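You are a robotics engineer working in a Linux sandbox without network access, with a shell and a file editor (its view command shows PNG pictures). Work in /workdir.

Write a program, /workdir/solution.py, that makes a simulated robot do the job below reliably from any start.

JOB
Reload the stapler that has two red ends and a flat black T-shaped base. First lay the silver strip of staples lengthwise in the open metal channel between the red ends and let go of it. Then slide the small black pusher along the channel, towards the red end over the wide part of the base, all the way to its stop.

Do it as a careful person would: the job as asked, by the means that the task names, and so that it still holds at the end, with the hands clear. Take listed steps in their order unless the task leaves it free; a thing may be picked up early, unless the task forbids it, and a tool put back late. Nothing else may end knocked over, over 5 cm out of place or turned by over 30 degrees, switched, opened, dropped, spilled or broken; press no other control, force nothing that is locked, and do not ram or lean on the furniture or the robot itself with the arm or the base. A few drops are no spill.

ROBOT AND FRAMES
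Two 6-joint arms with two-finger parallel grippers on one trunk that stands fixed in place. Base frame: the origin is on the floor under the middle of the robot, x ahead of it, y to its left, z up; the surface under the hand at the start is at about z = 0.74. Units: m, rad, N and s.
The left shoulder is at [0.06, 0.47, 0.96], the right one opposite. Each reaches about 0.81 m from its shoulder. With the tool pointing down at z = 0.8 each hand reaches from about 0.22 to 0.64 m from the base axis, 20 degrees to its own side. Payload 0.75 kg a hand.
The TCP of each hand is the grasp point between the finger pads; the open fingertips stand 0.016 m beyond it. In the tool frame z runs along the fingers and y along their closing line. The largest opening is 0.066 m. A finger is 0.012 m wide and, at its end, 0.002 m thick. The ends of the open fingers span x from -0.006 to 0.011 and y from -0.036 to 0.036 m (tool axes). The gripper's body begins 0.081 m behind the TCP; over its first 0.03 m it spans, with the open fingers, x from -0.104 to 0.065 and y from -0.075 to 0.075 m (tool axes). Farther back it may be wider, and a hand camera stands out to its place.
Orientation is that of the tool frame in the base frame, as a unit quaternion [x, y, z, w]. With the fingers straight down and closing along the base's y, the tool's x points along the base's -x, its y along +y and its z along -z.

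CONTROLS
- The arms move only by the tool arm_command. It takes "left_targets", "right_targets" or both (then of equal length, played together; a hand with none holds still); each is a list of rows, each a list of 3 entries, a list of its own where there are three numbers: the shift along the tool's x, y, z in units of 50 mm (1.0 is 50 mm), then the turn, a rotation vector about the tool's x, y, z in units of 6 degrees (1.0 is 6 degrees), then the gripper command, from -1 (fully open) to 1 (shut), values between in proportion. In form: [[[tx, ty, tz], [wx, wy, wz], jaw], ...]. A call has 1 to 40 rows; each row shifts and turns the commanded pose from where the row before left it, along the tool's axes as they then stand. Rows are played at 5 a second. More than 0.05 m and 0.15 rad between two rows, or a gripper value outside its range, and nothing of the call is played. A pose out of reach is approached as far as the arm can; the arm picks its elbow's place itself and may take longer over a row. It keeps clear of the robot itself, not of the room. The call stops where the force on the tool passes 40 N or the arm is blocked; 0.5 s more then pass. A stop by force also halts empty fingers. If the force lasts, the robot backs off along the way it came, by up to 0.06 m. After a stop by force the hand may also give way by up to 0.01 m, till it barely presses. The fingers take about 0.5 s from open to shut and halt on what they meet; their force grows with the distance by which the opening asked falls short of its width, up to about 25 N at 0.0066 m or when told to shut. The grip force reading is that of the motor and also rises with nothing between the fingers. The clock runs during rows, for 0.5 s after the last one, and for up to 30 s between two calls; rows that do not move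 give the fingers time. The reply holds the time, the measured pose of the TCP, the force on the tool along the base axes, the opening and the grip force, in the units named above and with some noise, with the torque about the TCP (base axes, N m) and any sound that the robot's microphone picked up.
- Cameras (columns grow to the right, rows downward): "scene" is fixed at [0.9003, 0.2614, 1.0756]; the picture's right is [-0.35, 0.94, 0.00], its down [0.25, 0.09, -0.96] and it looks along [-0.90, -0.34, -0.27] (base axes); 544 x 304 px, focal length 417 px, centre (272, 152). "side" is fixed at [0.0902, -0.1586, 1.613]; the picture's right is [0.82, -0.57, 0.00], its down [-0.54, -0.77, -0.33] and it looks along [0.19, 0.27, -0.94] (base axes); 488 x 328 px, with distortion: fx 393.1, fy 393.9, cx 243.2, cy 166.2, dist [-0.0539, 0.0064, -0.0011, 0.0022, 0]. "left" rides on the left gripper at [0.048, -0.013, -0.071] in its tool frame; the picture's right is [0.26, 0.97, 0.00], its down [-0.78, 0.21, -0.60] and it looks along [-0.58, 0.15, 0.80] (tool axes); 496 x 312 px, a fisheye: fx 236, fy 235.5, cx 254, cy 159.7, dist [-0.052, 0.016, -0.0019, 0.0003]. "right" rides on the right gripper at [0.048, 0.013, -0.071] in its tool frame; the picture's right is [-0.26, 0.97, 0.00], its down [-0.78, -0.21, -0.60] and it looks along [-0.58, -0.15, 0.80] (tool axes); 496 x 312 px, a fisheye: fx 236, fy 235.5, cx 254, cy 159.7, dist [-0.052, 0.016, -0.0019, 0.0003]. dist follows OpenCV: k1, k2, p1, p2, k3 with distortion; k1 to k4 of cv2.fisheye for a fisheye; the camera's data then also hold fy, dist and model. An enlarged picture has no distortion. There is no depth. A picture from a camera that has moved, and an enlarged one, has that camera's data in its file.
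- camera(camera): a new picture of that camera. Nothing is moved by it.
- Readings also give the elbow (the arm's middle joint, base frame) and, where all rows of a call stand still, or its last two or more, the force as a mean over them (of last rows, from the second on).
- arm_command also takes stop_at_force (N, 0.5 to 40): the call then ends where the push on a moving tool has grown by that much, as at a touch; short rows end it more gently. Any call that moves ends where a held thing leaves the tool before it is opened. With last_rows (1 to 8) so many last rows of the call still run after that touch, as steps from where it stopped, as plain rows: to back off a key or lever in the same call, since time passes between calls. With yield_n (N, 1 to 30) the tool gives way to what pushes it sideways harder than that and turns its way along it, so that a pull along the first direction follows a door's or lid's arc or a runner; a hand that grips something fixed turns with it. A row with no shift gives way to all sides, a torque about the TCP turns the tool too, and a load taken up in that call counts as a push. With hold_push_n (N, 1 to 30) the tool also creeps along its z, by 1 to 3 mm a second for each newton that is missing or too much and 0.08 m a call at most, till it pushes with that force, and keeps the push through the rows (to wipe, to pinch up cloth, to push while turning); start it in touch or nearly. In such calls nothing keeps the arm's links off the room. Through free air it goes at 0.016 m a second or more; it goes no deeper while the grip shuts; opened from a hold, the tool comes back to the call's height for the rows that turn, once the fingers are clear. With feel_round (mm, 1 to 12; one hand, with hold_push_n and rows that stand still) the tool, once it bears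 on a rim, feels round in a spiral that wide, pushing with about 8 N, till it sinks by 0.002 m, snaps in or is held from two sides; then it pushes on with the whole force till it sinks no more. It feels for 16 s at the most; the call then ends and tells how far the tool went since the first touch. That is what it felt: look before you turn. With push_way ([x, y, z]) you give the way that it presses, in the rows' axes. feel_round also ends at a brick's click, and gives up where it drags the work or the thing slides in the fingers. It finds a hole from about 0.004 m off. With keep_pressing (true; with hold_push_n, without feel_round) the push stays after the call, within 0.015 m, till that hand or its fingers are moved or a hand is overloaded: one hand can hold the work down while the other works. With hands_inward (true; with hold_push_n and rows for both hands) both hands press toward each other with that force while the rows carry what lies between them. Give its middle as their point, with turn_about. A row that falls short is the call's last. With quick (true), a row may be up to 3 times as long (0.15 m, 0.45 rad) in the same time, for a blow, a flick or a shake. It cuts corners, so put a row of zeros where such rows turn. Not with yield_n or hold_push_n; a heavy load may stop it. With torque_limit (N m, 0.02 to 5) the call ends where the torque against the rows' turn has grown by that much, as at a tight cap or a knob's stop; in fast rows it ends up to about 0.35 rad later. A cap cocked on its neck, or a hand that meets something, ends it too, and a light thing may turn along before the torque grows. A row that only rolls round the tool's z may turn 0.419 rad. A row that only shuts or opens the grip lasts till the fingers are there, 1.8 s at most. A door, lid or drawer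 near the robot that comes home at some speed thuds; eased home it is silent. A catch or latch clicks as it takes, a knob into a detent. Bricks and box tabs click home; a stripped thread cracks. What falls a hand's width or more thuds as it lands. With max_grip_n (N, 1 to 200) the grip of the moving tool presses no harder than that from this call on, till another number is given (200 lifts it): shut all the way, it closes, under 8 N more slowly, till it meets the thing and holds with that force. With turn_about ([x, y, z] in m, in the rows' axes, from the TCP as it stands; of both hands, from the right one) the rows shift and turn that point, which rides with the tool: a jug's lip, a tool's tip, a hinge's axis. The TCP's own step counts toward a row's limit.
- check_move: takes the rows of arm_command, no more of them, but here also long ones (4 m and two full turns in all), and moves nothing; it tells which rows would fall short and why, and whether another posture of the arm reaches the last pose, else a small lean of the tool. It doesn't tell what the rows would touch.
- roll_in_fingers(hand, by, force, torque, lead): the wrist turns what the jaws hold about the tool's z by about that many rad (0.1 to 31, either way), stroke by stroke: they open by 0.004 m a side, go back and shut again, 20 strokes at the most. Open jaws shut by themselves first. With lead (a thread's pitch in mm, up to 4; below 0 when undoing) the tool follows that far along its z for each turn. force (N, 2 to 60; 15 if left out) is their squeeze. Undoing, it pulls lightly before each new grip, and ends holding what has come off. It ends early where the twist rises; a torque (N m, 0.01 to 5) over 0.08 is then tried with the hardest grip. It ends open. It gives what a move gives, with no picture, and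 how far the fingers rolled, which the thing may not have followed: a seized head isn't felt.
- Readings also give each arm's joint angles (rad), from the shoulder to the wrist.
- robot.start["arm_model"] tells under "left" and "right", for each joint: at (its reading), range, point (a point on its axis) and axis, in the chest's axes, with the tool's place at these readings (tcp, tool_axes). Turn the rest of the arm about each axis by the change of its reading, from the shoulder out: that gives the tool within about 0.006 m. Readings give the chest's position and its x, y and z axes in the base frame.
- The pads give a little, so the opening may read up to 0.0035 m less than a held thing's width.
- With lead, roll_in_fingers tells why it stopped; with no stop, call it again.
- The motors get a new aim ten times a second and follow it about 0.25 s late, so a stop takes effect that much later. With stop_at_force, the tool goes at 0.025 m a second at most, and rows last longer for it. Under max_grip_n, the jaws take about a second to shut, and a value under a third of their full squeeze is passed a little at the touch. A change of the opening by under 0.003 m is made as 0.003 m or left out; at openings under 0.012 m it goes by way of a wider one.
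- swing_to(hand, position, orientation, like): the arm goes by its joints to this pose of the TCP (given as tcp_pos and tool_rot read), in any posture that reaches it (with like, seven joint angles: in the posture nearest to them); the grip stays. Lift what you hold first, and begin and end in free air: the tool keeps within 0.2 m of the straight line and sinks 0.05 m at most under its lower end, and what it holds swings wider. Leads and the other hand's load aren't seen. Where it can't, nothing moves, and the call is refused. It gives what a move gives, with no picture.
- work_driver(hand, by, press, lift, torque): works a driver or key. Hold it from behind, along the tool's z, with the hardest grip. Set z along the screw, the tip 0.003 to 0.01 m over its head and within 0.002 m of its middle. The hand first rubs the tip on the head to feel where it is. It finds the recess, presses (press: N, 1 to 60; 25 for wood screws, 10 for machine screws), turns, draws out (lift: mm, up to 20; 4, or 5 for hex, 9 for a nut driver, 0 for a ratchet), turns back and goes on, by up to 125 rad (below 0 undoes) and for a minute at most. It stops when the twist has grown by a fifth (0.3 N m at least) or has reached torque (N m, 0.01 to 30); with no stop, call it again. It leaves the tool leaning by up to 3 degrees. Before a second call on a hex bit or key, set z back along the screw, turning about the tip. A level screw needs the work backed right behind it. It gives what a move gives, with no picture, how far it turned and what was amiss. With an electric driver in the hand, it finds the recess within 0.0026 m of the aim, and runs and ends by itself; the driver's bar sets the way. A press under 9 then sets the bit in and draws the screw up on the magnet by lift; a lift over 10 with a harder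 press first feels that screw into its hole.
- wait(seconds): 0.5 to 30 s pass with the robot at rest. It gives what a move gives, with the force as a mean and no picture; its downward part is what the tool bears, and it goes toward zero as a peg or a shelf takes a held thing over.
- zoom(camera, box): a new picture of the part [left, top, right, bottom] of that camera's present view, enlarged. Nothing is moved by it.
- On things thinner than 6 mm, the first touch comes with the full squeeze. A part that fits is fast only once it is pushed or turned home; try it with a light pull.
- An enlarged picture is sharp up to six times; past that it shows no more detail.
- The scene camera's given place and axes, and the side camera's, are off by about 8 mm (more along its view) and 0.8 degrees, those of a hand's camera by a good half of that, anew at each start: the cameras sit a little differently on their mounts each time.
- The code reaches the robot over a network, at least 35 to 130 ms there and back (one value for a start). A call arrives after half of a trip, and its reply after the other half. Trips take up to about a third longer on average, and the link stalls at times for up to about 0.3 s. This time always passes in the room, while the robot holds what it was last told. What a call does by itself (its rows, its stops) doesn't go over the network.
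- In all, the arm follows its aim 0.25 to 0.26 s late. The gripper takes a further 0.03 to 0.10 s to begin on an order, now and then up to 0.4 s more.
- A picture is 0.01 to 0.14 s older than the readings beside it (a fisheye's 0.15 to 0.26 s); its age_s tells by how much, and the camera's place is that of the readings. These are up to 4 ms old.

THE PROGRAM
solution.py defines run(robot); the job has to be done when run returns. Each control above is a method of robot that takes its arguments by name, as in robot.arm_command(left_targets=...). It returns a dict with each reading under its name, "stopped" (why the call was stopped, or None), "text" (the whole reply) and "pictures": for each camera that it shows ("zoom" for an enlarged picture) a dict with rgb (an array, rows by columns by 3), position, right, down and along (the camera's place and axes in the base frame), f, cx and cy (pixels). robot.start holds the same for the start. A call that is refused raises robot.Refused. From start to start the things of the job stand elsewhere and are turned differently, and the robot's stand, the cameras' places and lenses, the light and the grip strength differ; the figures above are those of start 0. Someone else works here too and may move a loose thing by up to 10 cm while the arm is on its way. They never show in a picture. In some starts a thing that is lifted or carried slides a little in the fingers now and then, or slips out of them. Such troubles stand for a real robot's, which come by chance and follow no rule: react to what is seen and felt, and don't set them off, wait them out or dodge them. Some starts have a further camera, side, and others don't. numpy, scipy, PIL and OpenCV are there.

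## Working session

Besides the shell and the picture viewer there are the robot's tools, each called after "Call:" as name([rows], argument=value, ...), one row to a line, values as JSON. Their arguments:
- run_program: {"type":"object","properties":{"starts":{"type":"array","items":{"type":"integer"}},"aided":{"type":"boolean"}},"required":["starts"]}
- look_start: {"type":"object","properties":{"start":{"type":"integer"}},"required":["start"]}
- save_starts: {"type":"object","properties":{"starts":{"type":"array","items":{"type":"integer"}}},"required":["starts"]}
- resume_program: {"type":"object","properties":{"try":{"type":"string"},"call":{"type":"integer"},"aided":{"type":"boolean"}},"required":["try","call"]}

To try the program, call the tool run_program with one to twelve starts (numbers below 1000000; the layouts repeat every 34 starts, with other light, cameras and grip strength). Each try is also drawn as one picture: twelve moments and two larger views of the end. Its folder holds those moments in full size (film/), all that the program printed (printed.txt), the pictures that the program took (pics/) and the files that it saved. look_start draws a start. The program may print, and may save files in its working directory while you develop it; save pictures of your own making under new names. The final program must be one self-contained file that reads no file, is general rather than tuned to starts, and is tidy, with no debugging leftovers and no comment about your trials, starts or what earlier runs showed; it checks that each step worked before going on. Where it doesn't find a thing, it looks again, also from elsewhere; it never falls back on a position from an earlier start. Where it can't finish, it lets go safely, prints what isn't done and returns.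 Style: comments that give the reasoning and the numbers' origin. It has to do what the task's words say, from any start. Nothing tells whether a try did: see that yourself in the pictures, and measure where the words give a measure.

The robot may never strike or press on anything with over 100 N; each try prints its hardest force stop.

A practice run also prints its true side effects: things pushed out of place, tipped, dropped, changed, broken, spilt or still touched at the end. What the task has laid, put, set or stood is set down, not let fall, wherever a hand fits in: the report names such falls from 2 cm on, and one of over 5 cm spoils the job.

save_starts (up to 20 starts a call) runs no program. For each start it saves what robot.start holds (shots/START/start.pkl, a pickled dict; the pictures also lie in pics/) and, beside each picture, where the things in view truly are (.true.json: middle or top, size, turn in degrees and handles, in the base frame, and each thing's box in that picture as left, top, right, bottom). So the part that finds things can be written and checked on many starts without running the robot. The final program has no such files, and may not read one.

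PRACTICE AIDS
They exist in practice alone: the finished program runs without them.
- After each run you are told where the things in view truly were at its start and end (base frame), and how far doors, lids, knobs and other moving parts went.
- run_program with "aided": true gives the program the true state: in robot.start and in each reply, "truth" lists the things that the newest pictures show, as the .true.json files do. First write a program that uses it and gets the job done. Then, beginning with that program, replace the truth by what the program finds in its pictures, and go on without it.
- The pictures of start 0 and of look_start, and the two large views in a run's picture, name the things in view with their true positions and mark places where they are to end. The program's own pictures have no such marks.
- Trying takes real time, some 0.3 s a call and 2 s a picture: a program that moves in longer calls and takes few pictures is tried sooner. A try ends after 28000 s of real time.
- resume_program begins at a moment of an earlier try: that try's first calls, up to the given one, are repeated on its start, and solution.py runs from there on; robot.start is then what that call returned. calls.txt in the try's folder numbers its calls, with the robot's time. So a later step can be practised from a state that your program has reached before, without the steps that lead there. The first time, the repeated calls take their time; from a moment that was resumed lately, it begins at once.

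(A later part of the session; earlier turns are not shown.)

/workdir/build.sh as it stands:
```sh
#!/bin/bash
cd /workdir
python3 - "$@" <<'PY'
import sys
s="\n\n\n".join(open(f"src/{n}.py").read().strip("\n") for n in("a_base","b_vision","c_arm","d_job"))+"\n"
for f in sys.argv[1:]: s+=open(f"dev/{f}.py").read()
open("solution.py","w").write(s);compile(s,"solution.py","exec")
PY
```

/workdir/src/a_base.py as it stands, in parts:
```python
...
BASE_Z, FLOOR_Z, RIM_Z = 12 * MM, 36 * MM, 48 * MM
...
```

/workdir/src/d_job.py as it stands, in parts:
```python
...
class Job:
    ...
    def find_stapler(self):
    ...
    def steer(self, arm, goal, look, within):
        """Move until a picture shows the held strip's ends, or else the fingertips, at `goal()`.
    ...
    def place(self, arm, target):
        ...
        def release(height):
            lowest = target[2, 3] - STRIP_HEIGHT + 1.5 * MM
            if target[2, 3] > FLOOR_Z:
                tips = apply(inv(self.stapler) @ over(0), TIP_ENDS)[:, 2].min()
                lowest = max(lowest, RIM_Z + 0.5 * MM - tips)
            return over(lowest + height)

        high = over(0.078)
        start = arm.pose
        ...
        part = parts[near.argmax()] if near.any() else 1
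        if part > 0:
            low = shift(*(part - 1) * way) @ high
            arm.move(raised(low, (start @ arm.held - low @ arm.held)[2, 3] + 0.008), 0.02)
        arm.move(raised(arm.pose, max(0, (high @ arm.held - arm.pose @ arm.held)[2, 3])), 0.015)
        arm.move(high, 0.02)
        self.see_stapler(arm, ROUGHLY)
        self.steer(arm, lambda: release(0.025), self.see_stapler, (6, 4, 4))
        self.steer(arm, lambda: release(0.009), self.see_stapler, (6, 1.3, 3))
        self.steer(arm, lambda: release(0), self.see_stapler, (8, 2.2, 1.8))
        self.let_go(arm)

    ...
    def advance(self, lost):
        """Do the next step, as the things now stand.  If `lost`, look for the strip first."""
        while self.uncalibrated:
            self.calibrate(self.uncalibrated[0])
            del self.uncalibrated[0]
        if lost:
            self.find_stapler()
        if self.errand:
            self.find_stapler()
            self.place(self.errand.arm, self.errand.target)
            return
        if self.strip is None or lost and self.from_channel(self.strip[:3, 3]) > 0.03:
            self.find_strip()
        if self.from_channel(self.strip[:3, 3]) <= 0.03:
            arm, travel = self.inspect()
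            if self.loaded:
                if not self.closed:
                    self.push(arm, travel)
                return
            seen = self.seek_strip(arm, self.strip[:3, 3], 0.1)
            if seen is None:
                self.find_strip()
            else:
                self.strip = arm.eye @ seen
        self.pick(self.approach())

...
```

```bash
cd /workdir && cat src/b_vision.py
```

```text
# ------------------------------------------------------------------------------ pictures

def camera_pose(data):
    return frame(squared(np.c_[data["right"], data["down"], data["along"]]), data["position"])


class Picture:
    """An undistorted picture.  Its methods take points in the camera's frame."""

    def __init__(self, data, pose):
        self.pose, self.f = pose, data["f"]
        self.centre = np.array([data["cx"], data["cy"]]) - 0.5
        # In logarithms, exposure and colour cast drop out of differences; 15 damps dark grain.
        rgb = np.asarray(data["rgb"], np.float32) + 15
        self.light = np.log(rgb.mean(2))
        self.red = np.log(rgb[..., 0] / rgb[..., 1])
        self.red -= np.median(self.red)
        self.free = np.zeros_like(self.light)
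        self.free[2:-2, 2:-2] = 1

    def pixels(self, points):
        return points[..., :2] / np.maximum(points[..., 2:], MM) * self.f + self.centre

    def sample(self, image, points):
        at = self.pixels(points).reshape(len(points), -1, 2).astype(np.float32)
        values = cv2.remap(image, at, None, cv2.INTER_LINEAR, borderMode=cv2.BORDER_REPLICATE)
        return values.reshape(points.shape[:-1])

    def without(self, solids, margin):
        """The mask of free pixels, less these bodies and a margin round them."""
        free = self.free.copy()
        ring = np.array([(np.cos(a), np.sin(a), 0) for a in np.arange(8) * np.pi / 4])
        for solid in solids:
            points = (solid.corners[:, None] + ring * (solid.radius + margin)).reshape(-1, 3)
            hull = cv2.convexHull(np.clip(self.pixels(points), -3e4, 3e4).astype(np.int32))
            cv2.fillConvexPoly(free, hull, 0)
        return free

    def hide(self, solids, margin):
        self.free = self.without(solids, margin)

    def shows(self, points):
        return self.sample(self.free, points) > 0.99

    def on_level(self, pixel, z):
        """Where a pixel's ray meets the height z (base frame)."""
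        ray = self.pose[:3, :3] @ np.r_[(pixel - self.centre) / self.f, 1]
        return self.pose[:3, 3] + ray * (z - self.pose[2, 3]) / min(ray[2], -1e-3)


class Estimate:
    """A thing's pose in the camera's frame, held near a first guess.

    `spread` tells how far the guess may be off: three shifts and three turns in the frame
    `pivot`.  `error` is the present correction, in units of that spread.
    """

    def __init__(self, guess, pivot, spread):
        self.pivot, self.rest = pivot, inv(pivot) @ guess
        self.spread, self.error = np.asarray(spread, float), np.zeros(6)

    def pose_at(self, error):
        step = error * self.spread
        return self.pivot @ frame(rotation(step[3:]), step[:3]) @ self.rest

    @property
    def pose(self):
        return self.pose_at(self.error)

    def fit(self, picture, points, seen, tangents, tolerance):
        """Bring model points onto lines that were seen (points and tangents, camera frame).

        Misses well beyond `tolerance` (px) count for little.  Returns the misses in px.
        """
        normals = unit(np.cross(seen, tangents))
        normals *= picture.f / (norm(normals[:, :2], axis=1) * seen[:, 2])[:, None]

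        def misses(error):
            return (apply(self.pose_at(error), points) * normals).sum(1)

        for widen in (4, 2, 1, 1, 1):
            miss = misses(self.error)
            slope = np.array([(misses(self.error + 1e-4 * e) - miss) / 1e-4 for e in np.eye(6)])
            weighted = slope / (tolerance ** 2 + (miss / widen) ** 2)
            self.error = self.error - np.linalg.solve(weighted @ slope.T + np.eye(6),
                                                      weighted @ miss + self.error)
        return misses(self.error)


def loose(metres, radians):
    return [metres] * 3 + [radians] * 3


def best_offsets(response, offsets):
    """Place (between the samples, by a parabola) and height of each row's highest peak."""
    before, here, after = response[:, :-2], response[:, 1:-1], response[:, 2:]
    peaks = np.where((here > before) & (here >= after), here, 0)
    at = np.arange(len(peaks)), peaks.argmax(1)
    bend = np.minimum(before[at] - 2 * here[at] + after[at], -1e-9)
    between = np.clip((before[at] - after[at]) / (2 * bend), -1, 1)
    return offsets[at[1] + 1] + between * (offsets[1] - offsets[0]), peaks[at]


# ------------------------------------------------------------------------------ outlines
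# A model is a dict of outline samples by how they show: "dark" (lighter outside), "shade" (the
# same, but soft), "red" (less red outside) or "rim" (a thin light line).

def match_outline(picture, estimate, model_at, reaches):
    """Fit a model to the edges within each reach (px) in turn.

    Returns, by kind, which samples ended on an edge, well within the last reach.
    """
    for reach in reaches:
        pose, model = estimate.pose, model_at(estimate.pose)
        kinds = np.concatenate([[kind] * len(part) for kind, part in model.items()])
        if len(kinds) < 12:
            return {kind: np.zeros(1, bool) for kind in model}
        points, tangents, outwards = np.concatenate(list(model.values())).transpose(1, 0, 2)
        at = apply(pose, points)
        at /= at[:, 2:]
        tangents, outwards = (v @ pose[:3, :3].T for v in (tangents, outwards))
        along = unit(tangents - at * tangents[:, 2:]) / picture.f
        across = np.cross(along, (0, 0, 1))
        across *= np.sign((across * (outwards - at * outwards[:, 2:])).sum(1))[:, None]
        offsets = np.arange(-reach - 3, reach + 3.1, 0.5)
        probes = (at[:, None, None] + across[:, None, None] * offsets[:, None, None]
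                  + along[:, None, None] * np.arange(-2, 3)[:, None])
        light, red = (picture.sample(image, probes).mean(2) for image in (picture.light, picture.red))
        # Blur moves an edge's steepest point in the logarithm, but not in the light itself.
        light = np.exp(light - light.max(1, keepdims=True))
        response = np.select([kinds[:, None] == "rim", kinds[:, None] == "red"],
                             [-8 * ndimage.gaussian_filter1d(light, 4, order=2),
                              -ndimage.gaussian_filter1d(red * light, 2, order=1)],
                             ndimage.gaussian_filter1d(light, 2, order=1))
        offset, strength = best_offsets(response[:, 5:-5], offsets[5:-5])
        found = strength > 0.015                           # a step of about a tenth
        seen = at + across * offset[:, None]
        tolerance = np.where(kinds == "shade", 25, max(0.6, reach / 5))
        miss = estimate.fit(picture, points[found], seen[found], along[found], tolerance[found])
        found[found] = abs(miss) < reach - 0.5
    return {kind: found[kinds == kind] for kind in model}


def search_outline(picture, estimate, model, bands):
    """Move an estimate that may be far off to where its model covers dark and red patches.

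    Random poses are rated by the contrast between points a band inside and outside the
    outline, and drawn anew round the best ones while the band narrows.
    """
    random = np.random.default_rng(0)
    errors = random.normal(size=(3000, 6)) * 1.2
    for band in bands:
        steps = errors * estimate.spread
        turns = Rotation.from_rotvec(steps[:, 3:]).as_matrix()
        score = -0.002 * (errors ** 2).sum(1)
        for kind, image, weight in (("dark", picture.light, 1), ("shade", picture.light, 0.4),
                                    ("red", -picture.red, 0.4)):
            if len(model.get(kind, ())):
                part = model[kind][::1 + len(model[kind]) // 100]
                pairs = np.r_[part[:, 0] + band * part[:, 2], part[:, 0] - band * part[:, 2]]
                pairs = apply(estimate.rest, pairs) @ turns.transpose(0, 2, 1) + steps[:, None, :3]
                pairs = apply(estimate.pivot, pairs).reshape(len(errors), 2, -1, 3)
                values = picture.sample(image, pairs)
                contrast = np.clip(values[:, 0] - values[:, 1], -0.2, 0.6)
                score += weight * np.where(picture.shows(pairs).all(1), contrast, 0.3).mean(1)
        best = errors[np.argsort(-score)[:50]]
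        errors = np.r_[best, np.repeat(best, 20, 0)
                       + random.multivariate_normal(np.zeros(6), 0.3 * np.cov(best.T), 1000)]
    estimate.error = best[0]


def stapler_model(picture, pose):
    """What shows of the stapler at this pose (camera frame)."""
    eye = inv(pose)[:3, 3]

    def visible(samples, behind):
        free = picture.without([solid.moved(pose) for solid in behind], 2 * MM)
        return samples[picture.sample(free, apply(pose, samples[:, 0])) > 0.99]

    rims = np.array([((x, y, RIM_Z), (1, 0, 0), (0, 1, 0))
                     for x in np.arange(-88, 50, 3) * MM for y in (-RIM_Y, RIM_Y)])
    wide = visible(WIDE_BASE.outline(eye, 4 * MM), UPPER_PARTS + [STEM])
    stem = visible(STEM.outline(eye, 3 * MM), UPPER_PARTS + [WIDE_BASE])
    # A shadow lies under the base, and stands out by some mm round its wide part.  It shifts an
    # edge unless the base itself hides it from the camera.
    base, shaded = np.r_[wide, stem], np.r_[wide[:, 2, 2] < 0.3, stem[:, 2, 2] < -0.22]
    return {"dark": base[~shaded], "shade": base[shaded],
            "red": np.r_[visible(REAR_END.outline(eye, 3 * MM), [CHANNEL, TAB]),
                         visible(FRONT_END.outline(eye, 3 * MM), [CHANNEL, TAB])],
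            "rim": visible(rims, [REAR_END, FRONT_END, TAB])}


def fit_stapler(picture, guess, pivot, spread):
    """The stapler's pose (camera frame) near a guess, or None if it isn't there."""
    def model(pose):
        return stapler_model(picture, pose)

    best, best_share = None, 0.7
    for bands in ((11, 9, 7, 5, 3, 2), (6, 5, 4, 3, 2, 1.5), ()):
        estimate = Estimate(guess, pivot, spread)
        if bands:
            search_outline(picture, estimate, model(guess if best is None else best), np.array(bands) * MM)
        found = match_outline(picture, estimate, model, (10, 6, 4, 3, 3))
        edges = np.r_[found["dark"], found["red"]]
        if edges.sum() >= 40 and found["red"].sum() + 5 > 0.6 * len(found["red"]):
            # From the side, a rim merges with its wall, so the rims count for less.
            share = (edges.sum() + 0.3 * found["rim"].sum()) / (len(edges) + 0.3 * len(found["rim"]))
            if share > best_share:
                best, best_share = estimate.pose, share
    return best


def stapler_guesses(picture):
    """Poses (base frame) given by pairs of red patches, best first by how dark their T is."""
    red = (cv2.GaussianBlur(picture.red, (0, 0), 1) > 0.45).astype(np.uint8)
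    _, _, stats, centres = cv2.connectedComponentsWithStats(red)
    centres = centres[1:][stats[1:, cv2.CC_STAT_AREA] > 25]
    rear, front = REAR_END.corners.mean(0), FRONT_END.corners.mean(0)
    rated = []
    for pixel_a, pixel_b in itertools.permutations(centres, 2):
        a, b = picture.on_level(pixel_a, TABLE_Z + rear[2]), picture.on_level(pixel_b, TABLE_Z + front[2])
        if abs(norm(b - a) - norm(front - rear)) > 0.045 or norm(a[:2]) > 1:
            continue
        pose = (shift(*(a + b)[:2] / 2, TABLE_Z) @ turn(z=np.arctan2(b[1] - a[1], b[0] - a[0]))
                @ shift(-(rear + front)[0] / 2))
        seen = inv(picture.pose) @ pose
        model = stapler_model(picture, seen)
        dark = np.r_[model["dark"], model["shade"]]
        if len(dark) > 40:
            inside, outside = (picture.sample(picture.light, apply(seen, dark[:, 0] + band * dark[:, 2]))
                               for band in (-12 * MM, 12 * MM))
            rated.append((np.clip(outside - inside, -0.6, 0.6).mean(), pose))
    return [pose for contrast, pose in sorted(rated, key=lambda r: -r[0]) if contrast > 0.2]


def fit_pusher(picture, stapler):
    """How far the pusher has gone: where its black tab breaks the channel's bright middle line."""
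    eye = inv(stapler)[:3, 3]
    travels = np.arange(-5, 52, 0.25) * MM
    contrasts = []
    for travel in travels:
        samples = TAB.moved(shift(travel)).outline(eye, 2 * MM)
        samples = samples[abs(samples[:, 0, 1]) < 4 * MM]
        bands = samples[:, 2:] * np.array([[0.4], [0.8], [1.5], [2.5]]) * MM
        outside, inside = (picture.sample(picture.light, apply(stapler, samples[:, :1] + side * bands))
                           for side in (1, -1))
        contrasts.append((outside - inside).mean())
    return travels[np.argmax(contrasts)] if max(contrasts) > 0.15 else None


def fit_fingers(picture, guess, opening):
    """The tool's pose (camera frame) from the fingertips' outline, and the share that fits."""
    def model(pose):
        eye = inv(pose)[:3, 3]
        samples = np.concatenate([finger.outline(eye, MM) for finger in fingers(opening, 0.05)])
        samples = samples[samples[:, 0, 2] > TIP[2, 3] - 25 * MM]      # they curve farther up
        return {"dark": samples[picture.shows(apply(pose, samples[:, 0]))]}

    estimate = Estimate(guess, guess @ TIP, loose(4 * MM, 0.25 * DEG))  # the mount's stated error
    search_outline(picture, estimate, model(guess), np.array([3, 2.5, 2, 1.5, 1, 1, 0.5]) * MM)
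    found = match_outline(picture, estimate, model, (16, 10, 6, 3, 2))
    return estimate.pose, found["dark"].mean()


# ------------------------------------------------------------------------------ the strip

def level_view(picture, image, plane, xs, ys):
    """An image resampled on a plane (camera frame), and where the picture shows that plane."""
    points = apply(plane, grid(xs, ys))
    pixels_a_step = (xs[1] - xs[0]) * picture.f / norm(plane[:3, 3])
    smooth = cv2.GaussianBlur(image, (0, 0), max(0.3, 0.4 * pixels_a_step))
    return picture.sample(smooth, points), picture.shows(points)


def bar_scores(images, step, surround):
    """How well a strip-sized bar is filled, for each place and direction.

    `images(angle)` gives the evidence for a bar in that direction.  The bar is rated by the
    weaker ones of its five sections, less the evidence `surround` to its sides and past its ends.
    """
    angles = np.arange(0, 180, 5) * DEG
    scores = []
    for angle in angles:
        image = cv2.GaussianBlur(images(angle), (0, 0), 2.5 * MM / step)

        def at(along, across):
            x, y = rotation((0, 0, angle))[:2, :2] @ (along, across) / step
            return cv2.warpAffine(image, np.array([[1, 0, -y], [0, 1, -x]]), image.shape[::-1])

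        places = np.linspace(-42, 42, 5) * MM
        sections = np.sort([at(x, 0) - np.maximum(at(x, surround), at(x, -surround)) for x in places], 0)
        scores.append(sections[:4].mean(0) - 0.3 * (at(-62 * MM, 0) + at(62 * MM, 0)))
    return np.max(scores, 0), angles[np.argmax(scores, 0)]


def best_bars(score, angle, plane, xs, ys, least, count):
    """Poses of the highest peaks of `bar_scores`, 3 cm or more apart."""
    peak = (score == ndimage.maximum_filter(score, int(0.06 / (xs[1] - xs[0])))) & (score > least)
    order = np.argwhere(peak)[np.argsort(-score[peak])[:count]]
    return [plane @ shift(xs[i], ys[j]) @ turn(z=angle[i, j]) for i, j in order]


def strip_guesses(picture):
    """Poses (base frame) of strip-sized bars that stand out from the table within the arms' reach."""
    step = 3 * MM
    plane = shift(0.45, 0, TABLE_Z + STRIP_HEIGHT / 2)
    xs, ys = np.arange(-0.33, 0.33, step), np.arange(-0.7, 0.7, step)
    light, shown = level_view(picture, picture.light, inv(picture.pose) @ plane, xs, ys)
    red, _ = level_view(picture, picture.red, inv(picture.pose) @ plane, xs, ys)
    # A median over 7 cm wipes out the strip.  Evidence is what is grey, lies on light ground and
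    # is darker or lighter than any ground near it, which leaves out the edges of large things.
    ground = cv2.medianBlur(np.uint8((light - 2.7) * 85), 23) / np.float32(85) + np.float32(2.7)
    low, high = ndimage.minimum_filter(ground, 7), ndimage.maximum_filter(ground, 7)
    evidence = np.tanh(abs(light - light.clip(low, high)) / 0.3)
    evidence *= shown & (abs(red) < 0.25) & (low > np.percentile(ground[shown], 70) - 0.6)
    score, angle = bar_scores(lambda _: evidence, step, 25 * MM)
    return best_bars(score, angle, plane @ shift(z=STRIP_HEIGHT / 2), xs, ys, 0.01, 4)


def seam_guesses(picture, centre, radius):
    """Level poses (base frame) near `centre` at which the picture has the seams' rhythm."""
    step, thin = 0.5 * MM, 4
    size = cv2.getOptimalDFTSize(int((2 * radius + 0.13) / step / thin)) * thin
    xs = (np.arange(size) - size / 2) * step
    plane = shift(*centre)
    light, shown = level_view(picture, picture.light, inv(picture.pose) @ plane, xs, xs)
    # Closing fills thin dark lines but leaves plain edges alone.
    lines = cv2.morphologyEx(light, cv2.MORPH_BLACKHAT, np.ones((5, 5)))
    spectrum = np.fft.fft2(np.tanh(lines / 0.1) * shown)
    fx, fy = np.meshgrid(*[np.fft.fftfreq(size, step) * PITCH] * 2, indexing="ij")

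    def rhythm(angle):
        # Wide enough for a scale that is 15 % off; folding the spectrum thins the result.
        band = spectrum * np.exp(-((fx - np.cos(angle)) ** 2 + (fy - np.sin(angle)) ** 2) / 0.06)
        folded = band.reshape(thin, size // thin, thin, -1).mean((0, 2))
        return np.sqrt(abs(np.fft.ifft2(folded))).astype(np.float32)

    score, angle = bar_scores(rhythm, step * thin, 20 * MM)
    return best_bars(score, angle, plane, xs[::thin], xs[::thin], 0.01, 2)


def seam_depths(picture, pose, xs, ys):
    """How much darker than both its neighbours each place of the strip's top is (0 if hidden)."""
    light, shown = level_view(picture, picture.light, pose, xs, ys)
    light = ndimage.gaussian_filter(light, (0.15 * MM / (xs[1] - xs[0]), 0.4 * MM / (ys[1] - ys[0])))
    aside = int(round(1.1 * MM / (xs[1] - xs[0])))
    before, after = np.roll(light, aside, 0), np.roll(light, -aside, 0)
    return ((before + after) / 2 - light - 0.4 * abs(before - after)) * shown, shown


def fit_strip(picture, guess, spread):
    """The strip's pose (camera frame) near a guess, from its seams; None if it isn't there."""
    estimate = Estimate(guess, guess, spread)
    step = 0.2 * MM
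    xs, ys = np.arange(-400, 401) * step, np.arange(-80, 81) * step
    middle = abs(ys) < 4 * MM

    def sideways(profiles):
        """The middle of the 12 mm band in profiles across the strip."""
        kernel = np.r_[-np.ones(10), np.ones(10), np.full(41, 0.3), np.ones(10), -np.ones(10)]
        return best_offsets(ndimage.correlate1d(profiles, kernel, mode="constant"), ys)[0]

    def fit(pose, points, seen, lengthwise, tolerance):
        tangents = np.where(np.array(lengthwise)[:, None], pose[:3, 0], pose[:3, 1])
        return estimate.fit(picture, points, apply(pose, seen), tangents, tolerance)

    # First the centre line, from where the rhythm is strong, whatever its phase.
    pose = estimate.pose
    depth, shown = seam_depths(picture, pose, xs, ys)
    places = np.array([x for x in SEAMS[2::4] if shown[np.searchsorted(xs, x), middle].all()])
    if len(places) < 2:
        return None
    waves = np.exp(2j * np.pi * xs / PITCH - ((xs - places[:, None]) / (6 * MM)) ** 2)
    points = np.c_[places, 0 * places, 0 * places]
    fit(pose, points, points + np.outer(sideways(abs(waves @ depth)), (0, 1, 0)), [True] * len(places), 1)

    # Then which seam is which: try every shift, scale and foreshortening of the row.  A seam
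    # counts for a match, against it where it is missing, and not at all where it is hidden.
    pose = estimate.pose
    depth, shown = seam_depths(picture, pose, xs, ys)
    profile, shown = depth[:, middle].mean(1), shown[:, middle].all(1)
    inside = shown & (abs(xs) < STRIP_LENGTH / 2)
    if inside.sum() * step < 7 * PITCH:
        return None
    typical = max(np.percentile(profile[inside], 90), 0.004)
    vote = (np.tanh(ndimage.maximum_filter1d(profile, 3).clip(0) / (0.7 * typical)) - 0.4) * shown
    slide, scale, taper = np.meshgrid(np.arange(-16, 16.1, 0.4) * MM, np.arange(0.8, 1.2, 0.008),
                                      np.arange(-2.4, 2.5, 0.2), sparse=True)
    rows = (slide[..., None] + scale[..., None] * SEAMS / (1 - taper[..., None] * SEAMS))
    score = vote[np.clip(np.rint((rows - xs[0]) / step).astype(int), 0, len(xs) - 1)].sum(-1)
    score -= 0.1 * ((slide / spread[0]) ** 2 + ((scale - 1) * norm(pose[:3, 3]) / spread[2]) ** 2 + taper ** 2)
    row = rows[np.unravel_index(score.argmax(), score.shape)]
    hit = np.interp(row, xs, vote) > 0
    if hit.sum() < 7:
        return None
    points, seen = (np.tile(np.outer(x[hit], (1, 0, 0)), (2, 1)) for x in (SEAMS, row))
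    fit(pose, points, seen, [False] * hit.sum() + [True] * hit.sum(), 1)

    # Last, each seam's two halves and its ends.
    near = np.arange(-7, 8)
    at_seams = np.rint((SEAMS - xs[0]) / step).astype(int)[:, None] + near
    for _ in range(3):
        pose = estimate.pose
        depth, shown = seam_depths(picture, pose, xs, ys)
        visible = shown[at_seams][:, :, abs(ys) < 5 * MM].all((1, 2))
        seams, patches = SEAMS[visible], depth[at_seams[visible]]
        points, seen, strengths = [], [], []
        for y in (-3 * MM, 3 * MM):
            offset, strength = best_offsets(patches[:, :, abs(ys - y) < 2 * MM].mean(2), near * step)
            points.append(np.c_[seams, 0 * seams + y, 0 * seams])
            seen.append(points[-1] + np.outer(offset, (1, 0, 0)))
            strengths.append(strength)
        # The seams run on down the sides, so their middle shows a little below the top.
        points.append(np.c_[seams, 0 * seams, 0 * seams - 1.5 * MM])
        seen.append(np.c_[seams, sideways(patches[:, abs(near) <= 1].mean(1)), 0 * seams])
        clear = np.min(strengths, 0) > 0.2 * typical
        if clear.sum() < 7:
            return None
        points, seen = (np.concatenate([part[clear] for part in parts]) for parts in (points, seen))
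        miss = fit(pose, points, seen, np.repeat([False, False, True], clear.sum()), 0.5)
    # Grain would put its false seams anywhere within 1.4 mm; true ones lie within 0.3 mm.
    good = (abs(miss.reshape(3, -1)[:2]) * norm(pose[:3, 3]) / picture.f < 0.3 * MM).all(0).sum()
    return estimate.pose if good >= max(7, 0.6 * visible.sum()) else None
```

```bash
cd /workdir && cat dev/wrap.py dev/s.sh dev/v.py; ls runs | tail -20
```

```text
# ---- development logging (not part of the final program)
import pickle as _pickle, traceback as _tb, time as _time
np.set_printoptions(precision=2, suppress=True, linewidth=200)
_LOG = []; _OUT = []; _FITS = []; _TR = {}
def _P(*a):
    _OUT.append(" ".join(str(x) for x in a).replace("\n", ""))
_print = print
def print(*a):
    _P("PRINT", *a); _print(*a)
def _d6(v): return (np.asarray(v) / ([MM] * 3 + [DEG] * 3)).round(1)
def _p6(T): return _d6(np.r_[T[:3, 3], Rotation.from_matrix(T[:3, :3]).as_euler("xyz")])
class _Spy:
    def __init__(s, r): s._r = r; s.start = r.start; s.Refused = r.Refused
    def __getattr__(s, n):
        f = getattr(s._r, n)
        def g(**k):
            r = f(**k); _LOG.append((n, k, r))
            for t in r.get("truth") or []:
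                if t["name"] in ("staple strip", "booklet stapler"):
                    v = (t.get("centre"), t.get("yaw"))
                    if _TR.get(t["name"]) != v: _TR[t["name"]] = v; _P("   TRUTH", t["name"], *v)
            for key in r:
                if "sound" in key or "heard" in key: _P("   SOUND", key, r[key])
            return r
        return g
_move = Arm.move
def _mv(self, pose, *a, **k):
    d0 = difference(self.pose @ TIP, pose @ TIP)
    try:
        _move(self, pose, *a, **k)
    finally:
        r = _LOG[-1][2] if _LOG else {}
        _P(f"#{len(_LOG)} t={r.get('t')} {self.name} move", _d6(d0), "miss", _d6(difference(pose @ TIP, self.pose @ TIP))[:3], "w", self.opening, "F", r.get(self.name + "_contact_force"))
Arm.move = _mv
_pi = Picture.__init__
def _pinit(self, data, pose):
    _pi(self, data, pose); self._n = len(_LOG)
Picture.__init__ = _pinit
def _wrapfit(name):
    f = globals()[name]
    def g(picture, guess, *a):
        r = f(picture, guess, *a)
        _FITS.append((name, picture._n, picture.pose, np.packbits(picture.free > .5), guess, a, r))
        X = r[0] if isinstance(r, tuple) else r
        _P(f"#{picture._n} fit{len(_FITS)-1} {name}", None if X is None else (_p6(inv(guess) @ X) if np.shape(X) == (4, 4) else X), r[1] if isinstance(r, tuple) else "")
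        return r
    globals()[name] = g
for _n in ("fit_stapler", "fit_strip", "fit_fingers", "fit_pusher"):
    if _n in globals(): _wrapfit(_n)
def _wrapm(name, after=None):
    f = getattr(Job, name, None)
    if f is None: return
    def g(self, *a, **k):
        t = _time.process_time()
        if after is None: _P(">>", name, *[getattr(x, "name", "") for x in a])
        r = f(self, *a, **k)
        if after: _P("  ", name, *after(self, a, r), f"cpu {_time.process_time()-t:.1f}")
        return r
    setattr(Job, name, g)
for _n in ("pick", "place", "push", "find_strip", "calibrate", "put_back", "approach", "carry", "lay", "recover"): _wrapm(_n)
_wrapm("plan", lambda s, a, r: (r.arm.name, round(r.cost, 2), "strip", _p6(r.strip), "grasp", _p6(r.grasp @ TIP @ turn(x=np.pi)), "target", _p6(r.target)))
_wrapm("find_stapler", lambda s, a, r: (_p6(s.stapler),))
_wrapm("see_stapler", lambda s, a, r: ("tips", _p6(inv(s.stapler) @ a[0].pose @ TIP)[:3], "skew", (rotvec(a[0].skew) / DEG).round(1), *(() if a[0].held is None else ("ends", (apply(inv(s.stapler) @ a[0].pose @ a[0].held, STRIP_ENDS) / MM).round(1), "grasp", _p6(inv(a[0].held) @ TIP @ turn(x=np.pi))))))
_wrapm("see_strip", lambda s, a, r: ("tips", _p6(inv(s.strip) @ a[0].pose @ TIP @ turn(x=np.pi)), "skew", (rotvec(a[0].skew) / DEG).round(1)))
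_wrapm("inspect", lambda s, a, r: (r[0].name, "travel", r[1], "loaded", s.loaded, "ends", (apply(inv(s.stapler) @ s.strip, STRIP_ENDS) / MM).round(1)))
_run = run
def run(robot):
    try:
        _run(_Spy(robot))
    except BaseException:
        _OUT.append(_tb.format_exc()); raise
    finally:
        _pickle.dump((robot.start, _LOG, _FITS), open("log.pkl", "wb"))
        open("out.txt", "w").write("\n".join(_OUT) + "\n")
#!/bin/bash
# short summary of runs: s.sh prefix
for d in /workdir/runs/$1*; do echo "== $(basename $d)"; grep -E "PRINT Setback|PRINT Not|PRINT The| plan | inspect |Error|>> put_back" $d/out.txt | sed 's/  */ /g; s/\[ /[/g' | cut -c1-170; done
# usage: v.py run ncols scale fitindex|#callnumber ...   re-runs logged fits with the present code and draws them
import sys
_c=sys.argv;__name__='x'
exec(open('dev/t1.py').read());exec(open('dev/viz.py').read())
def p6(T): return (np.r_[T[:3,3]/MM,Rotation.from_matrix(T[:3,:3]).as_euler('xyz')/DEG]).round(1)
def load(run): return pickle.load(open(f'runs/{run}/log.pkl','rb'))
def pic(L,F,i):
    name,n,pose,free,guess,a,r=F[i];d=list(L[n-1][2]['pictures'].values())[0];p=Picture(d,pose)
    p.free=np.unpackbits(free)[:p.free.size].reshape(p.free.shape).astype(np.float32);return d,p
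if len(_c)>3:
  st,L,F=load(_c[1]);out=[]
  for t in _c[4:]:
    if '_start' in t: st,L,F=load(t);continue
    if t[0]=='c':
        d=list(L[int(t[1:])-1][2]['pictures'].values())[0];last.clear();out.append(draw(d,Picture(d,np.eye(4)),float(_c[3]),t));continue
    name,n,pose,free,guess,a,r=F[int(t)];d,p=pic(L,F,int(t))
    X=globals()[name](p,guess,*a);X=X[0] if isinstance(X,tuple) else X
    print(t,name,'f',round(p.f),None if X is None else p6(inv(guess)@X) if np.shape(X)==(4,4) else X)
    out.append(draw(d,p,float(_c[3]),t))
  sheet(out,int(_c[2]))
003_start0
004_start0
005_start0
006_start14
006_start15
006_start3
006_start8
007_start0
008_start1
008_start14
008_start15
008_start2
008_start3
008_start8
```

```bash
cd /workdir && sed 's/  */ /g; s/\[ /[/g' runs/008_start15/out.txt | cut -c1-200 | head -110; python3 dev/v.py 008_start15 2 0.6 16 18 20
```

```text
>> recover
>> calibrate left
 TRUTH staple strip [0.541, 0.251, 0.744] -155.0
 TRUTH booklet stapler [0.417, -0.064, 0.765] 135.0
#1 t=5.2 left move [6.6 312.4 -92.9 -0.6 -0.5 -0. ] miss [-1.1 -2. -2.2] w 0.0661 F [0.2, -1.3, 6.6]
#2 fit0 fit_fingers [4.1 -2.3 -4.4 -0.1 -0. 0.2] 1.0
>> calibrate right
#3 t=9.3 right move [-101.7 -185.2 -15.9 0.5 -0.5 -0.1] miss [-1.3 1. -1.5] w 0.0661 F [13.7, 1.7, 2.2]
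#4 fit1 fit_fingers [-2.6 -5. 2.3 0.1 0. -0.2] 1.0
#6 fit2 fit_stapler [-18.8 7.9 -8.2 -0.9 -0.7 -3.1] 
 find_stapler [440.1 -58. 740. 0. 0. 44.7] cpu 0.6
>> find_strip
#8 fit3 fit_strip [5.5 19.7 -12.2 -0. 1.1 0.6] 
>> approach
 plan left 0.94 strip [561.8 254.6 748. 0. 0. -64.4] grasp [0. 0. -4.2 -0. -8. 0. ] target [55. 85. 20. 0. 0. 0.] cpu 9.9
#9 t=28.6 left move [232.9 -193.4 -84. -6.9 5.6 115.3] miss [0.2 0.3 -0.7] w 0.0661 F [-21.1, 9.0, -0.5]
#10 fit4 fit_strip [-3. 1. -2.8 1.4 -0.3 -0.5] 
>> pick 
#11 t=32.6 left move [-21.5 -5.3 -58.7 -0.4 1.4 4.2] miss [-0.8 -0.9 -0.3] w 0.0661 F [4.0, -1.3, 5.9]
#12 fit5 fit_strip [-3.5 0.9 0.2 -0.5 0.5 -0.1] 
 see_strip tips [3.6 -2.4 45.4 0.4 -8.2 -0.2] skew [0.1 -2.1 -3.8] cpu 0.1
 TRUTH staple strip [0.482, 0.21, 0.744] -146.0
#14 t=36.6 left move [1.8 4.7 -33.2 0.2 0.3 0. ] miss [-2. -3. -0.6] w 0.0241 F [0.1, -0.4, 6.0]
#15 t=37.8 left move [2. 3. 0.6 -0.1 -0. 0. ] miss [0.7 -1.3 1.3] w 0.0241 F [-18.3, 6.3, 2.1]
#16 fit6 fit_strip None 
PRINT Setback: the strip is not where it was
>> recover
#17 t=41.0 left move [0. 0. 120.1 0. 0. 0. ] miss [-1.9 -0. -11. ] w 0.0241 F [-0.7, 0.1, -9.0]
#20 fit7 fit_stapler [-18.6 7.8 -8.2 -0.9 -0.7 -3.1] 
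 find_stapler [440.2 -57.9 740. 0. 0. 44.7] cpu 0.6
>> find_strip
#22 fit8 fit_strip [6.6 18.1 -11.4 0.8 1.5 -0.2] 
>> approach
 plan left 1.19 strip [505.3 214. 748. 0. 0. -55.2] grasp [0. 0. -4.2 -0. -8. 0. ] target [55. 85. 20. 0. 0. 0.] cpu 8.7
#23 t=54.4 left move [-34.7 -37.8 -17.7 0.5 -1.2 8.8] miss [0.2 1.6 -2.2] w 0.0661 F [20.0, -9.3, -3.3]
#24 fit9 fit_strip [3.1 1. -3.5 0.3 -0.3 -0.8] 
>> pick 
#25 t=58.3 left move [-24. -3.9 -57.4 -0.2 0.1 -0.5] miss [0.8 -0.1 0.8] w 0.0661 F [2.8, -0.7, 5.5]
#26 fit10 fit_strip [-0. 1.1 0.4 -0. -0.1 0.1] 
 see_strip tips [0.6 -0.5 46.2 0.4 -8.1 -0.1] skew [0.2 -2.4 -3.4] cpu 0.1
#28 t=62.5 left move [1.8 0.8 -35.6 -0.2 0.1 0.3] miss [-2. 0.5 -0.9] w 0.0241 F [-2.4, -0.2, 5.7]
#29 fit11 fit_strip [-0. -0.5 0.1 0. 0.1 -0. ] 
 see_strip tips [-1.6 -0.8 8.8 -0.2 -7.9 -0.3] skew [0.2 -2.4 -3.3] cpu 0.1
#30 t=64.3 left move [1.6 -0.8 -13. 0. -0.2 0.3] miss [1.7 -1.1 1.2] w 0.0241 F [-12.8, 8.5, 5.4]
#31 t=65.5 left move [-1.7 1.1 -1.2 -0.1 -0. -0.3] miss [2.5 -1. 2.1] w 0.0241 F [16.0, -10.2, -8.0]
#32 t=66.8 left move [-2.5 1. -2.1 0.4 0.6 -0.3] miss [0.2 0.2 2. ] w 0.0241 F [-0.3, 0.1, 4.2]
#33 t=68.0 left move [-0.2 -0.2 -2. 0. 0. 0.3] miss [0.2 0.8 -0.2] w 0.0241 F [-1.7, 0.0, 5.1]
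#34 fit12 fit_strip [0.3 0.2 0.1 0.2 -0.1 0.1] 
 see_strip tips [-0.8 0.4 -4.5 -0.2 -7.9 0. ] skew [0.1 -2.3 -3.4] cpu 0.1
 TRUTH staple strip [0.479, 0.21, 0.777] -147.0
#36 t=71.8 left move [0. 0. 35. 0. 0. 0.] miss [-2.8 0. -2.3] w 0.0109 F [-1.0, 0.4, -8.8]
#37 fit13 fit_strip [-0.2 -0.5 0.1 0.1 -0.4 -0.2] 
#39 fit14 fit_stapler [-18.9 7.8 -8.2 -0.9 -0.7 -3.1] 
 find_stapler [440.1 -58. 740. 0. 0. 44.7] cpu 0.5
>> place left 
 TRUTH staple strip [0.445, 0.135, 0.779] 70.0
 TRUTH staple strip [0.431, 0.071, 0.782] -46.0
#41 t=88.9 left move [-50. -140.6 8. 0.8 -0.2 100.4] miss [2.8 2.2 -0.9] w 0.0109 F [-1.8, 2.7, 4.3]
 TRUTH staple strip [0.432, 0.072, 0.817] -46.0
#42 t=90.8 left move [0. 0. 37.4 0. 0. 0. ] miss [0.8 1.4 -2.6] w 0.0109 F [-0.1, 1.4, -9.6]
 TRUTH staple strip [0.418, 0.039, 0.819] -46.0
#43 t=92.4 left move [-14.7 -35. 2.7 -0.8 0.6 -0.6] miss [1.4 1.8 -0.4] w 0.0109 F [-17.1, 23.9, 0.1]
 TRUTH staple strip [0.418, 0.039, 0.818] -46.0
#45 fit15 fit_strip [0. -0.1 -0. 0.1 0. 0. ] 
#44 fit16 fit_stapler [-14.5 11.5 1.4 -0.3 -0.7 1.1] 
 see_stapler tips [73.4 72.5 79.2] skew [-0.2 -1.6 -4.5] ends [[24.1 72.4 76.1] [124.1 71.5 75.4]] grasp [-0.7 0.6 -4.5 -0.4 -7.5 0.2] cpu 0.6
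 TRUTH staple strip [0.397, 0.033, 0.784] -45.0
#46 t=96.0 left move [-22.8 -4.1 -37.3 -0.1 -0.6 0.5] miss [1.8 -1.4 3.2] w 0.0109 F [4.5, -5.0, 5.0]
 TRUTH staple strip [0.396, 0.035, 0.781] -45.0
#47 t=97.2 left move [-1.8 1.4 -3.2 0.4 0.2 0.1] miss [0.2 0. 0.1] w 0.0109 F [-4.5, 8.8, 4.0]
 TRUTH staple strip [0.395, 0.035, 0.781] -45.0
#49 fit17 fit_strip [-0. 0. 0. 0.1 -0. -0.1] 
#48 fit18 fit_stapler [0.9 0.4 0.5 0.1 -0.3 0.1] 
 see_stapler tips [53.9 85. 41.2] skew [-0.4 -1.4 -4.6] ends [[4.6 84.7 37.8] [104.6 84.3 37.6]] grasp [-0.7 0.5 -4.5 -0.4 -7.5 0.3] cpu 0.4
 TRUTH staple strip [0.397, 0.034, 0.768] -45.0
#50 t=99.5 left move [-0.1 0.6 -15.2 0.2 0. 0.3] miss [1. -1.5 1.7] w 0.0109 F [4.2, -4.0, 5.2]
 TRUTH staple strip [0.396, 0.035, 0.765] -45.0
#51 t=100.7 left move [-1. 1.5 -1.7 0.4 0.2 0.1] miss [0.1 -0.5 -1.3] w 0.0109 F [4.0, -6.3, 3.8]
#53 fit19 fit_strip [0. -0. 0. -0.1 0. 0. ] 
#52 fit20 fit_stapler None 
PRINT Setback: the stapler is not where it was
>> recover
#55 fit21 fit_stapler [-18.6 7.7 -8.1 -0.9 -0.8 -3.1] 
 find_stapler [440.3 -57.8 740. 0. 0. 44.7] cpu 0.6
#57 fit22 fit_stapler [-18.3 7.6 -7.9 -0.9 -0.8 -3.1] 
 find_stapler [440.7 -57.7 740. 0. 0. 44.7] cpu 0.6
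>> place left 
 TRUTH staple strip [0.397, 0.038, 0.77] -45.0
#58 t=104.0 left move [1.8 0.2 8. 0.2 0.2 0.1] miss [-0.3 2.8 -2.8] w 0.0109 F [-1.3, 0.6, -9.0]
 TRUTH staple strip [0.398, 0.039, 0.817] -45.0
#59 t=106.2 left move [0. 0. 48.9 0. 0. 0. ] miss [0.6 1.6 -2.3] w 0.0109 F [-0.6, 1.1, -9.3]
 TRUTH staple strip [0.418, 0.037, 0.818] -45.0
#60 t=107.7 left move [19.8 -1.9 2.3 -0.6 -0.1 0. ] miss [-0.2 -0.5 -0.8] w 0.0109 F [-0.7, -0.1, 3.2]
 TRUTH staple strip [0.418, 0.037, 0.816] -45.0
#62 fit23 fit_strip [-0. -0. -0. 0. -0. -0.] 
#61 fit24 fit_stapler [-17.7 13.5 2.6 -0.2 0.2 0. ] 
 see_stapler tips [71.2 71.5 78.5] skew [-0.1 -1.5 -4.6] ends [[21.9 71.1 74.8] [121.9 70.9 75.3]] grasp [-0.7 0.5 -4.5 -0.4 -7.5 0.3] cpu 0.5
 TRUTH staple strip [0.396, 0.033, 0.785] -45.0
#63 t=111.3 left move [-21.8 -1.9 -36.5 -0.6 -0.2 0.1] miss [0.8 -2. 2.9] w 0.0109 F [16.0, -23.0, -4.2]
 TRUTH staple strip [0.396, 0.033, 0.784] -45.0
 TRUTH staple strip [0.396, 0.034, 0.784] -45.0
#65 fit25 fit_strip [0. 0. 0. 0.1 -0. -0.1] 
#64 fit26 fit_stapler [0.5 0.6 -0.8 0.3 -0.3 0.1] 
 see_stapler tips [53.4 83.1 45. ] skew [-0.5 -1.5 -4.7] ends [[4. 82.4 41.9] [104. 82.7 41.1]] grasp [-0.7 0.5 -4.5 -0.4 -7.5 0.4] cpu 0.5
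 TRUTH staple strip [0.395, 0.036, 0.766] -45.0
#66 t=113.8 left move [-1. 2.4 -19. 0.4 -0.2 -0.2] miss [-0.2 0.2 0.8] w 0.0109 F [2.8, -4.7, 4.9]
#68 fit27 fit_strip [0. 0. 0. -0. 0. 0.] 
#67 fit28 fit_stapler [0.2 -0. 0.2 -0.1 -0.2 0. ] 
 see_stapler tips [54.3 85.8 26.5] skew [-0.6 -1.3 -4.8] ends [[5. 85.4 23.2] [105. 85. 22.9]] grasp [-0.7 0.5 -4.5 -0.4 -7.5 0.3] cpu 0.4
 TRUTH staple strip [0.394, 0.038, 0.756] -45.0
16 fit_stapler f 220 [-14.5  11.5   1.4  -0.3  -0.7   1.1]
18 fit_stapler f 220 [ 0.9  0.4  0.5  0.1 -0.3  0.1]
20 fit_stapler f 219 None
```

View /workdir/dev/m1.png

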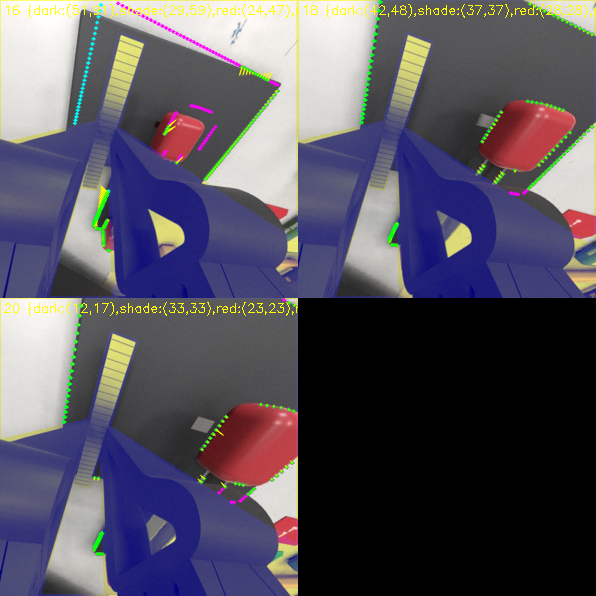

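```bash
cd /workdir && python3 - <<'E'
s=open('src/d_job.py').read()
s=s.replace("""        self.steer(arm, lambda: release(0.009), self.see_stapler, (6, 1.3, 3))
        self.steer(arm, lambda: release(0), self.see_stapler, (8, 2.2, 1.8))
""","""        if target[2, 3] > FLOOR_Z:
            self.steer(arm, lambda: release(0.009), self.see_stapler, (6, 1.3, 3))
            self.steer(arm, lambda: release(0), self.see_stapler, (8, 2.2, 1.8))
        else:
            self.steer(arm, lambda: release(0), self.see_held, (10, 10, 2))
""")
s=s.replace("""        if lost:
            self.find_stapler()
        if self.errand:
            self.find_stapler()
""","""        if lost or self.errand:
            self.find_stapler()
        if self.errand:
""")
open('src/d_job.py','w').write(s)
E
./build.sh wrap
```

```text
(no output)
```

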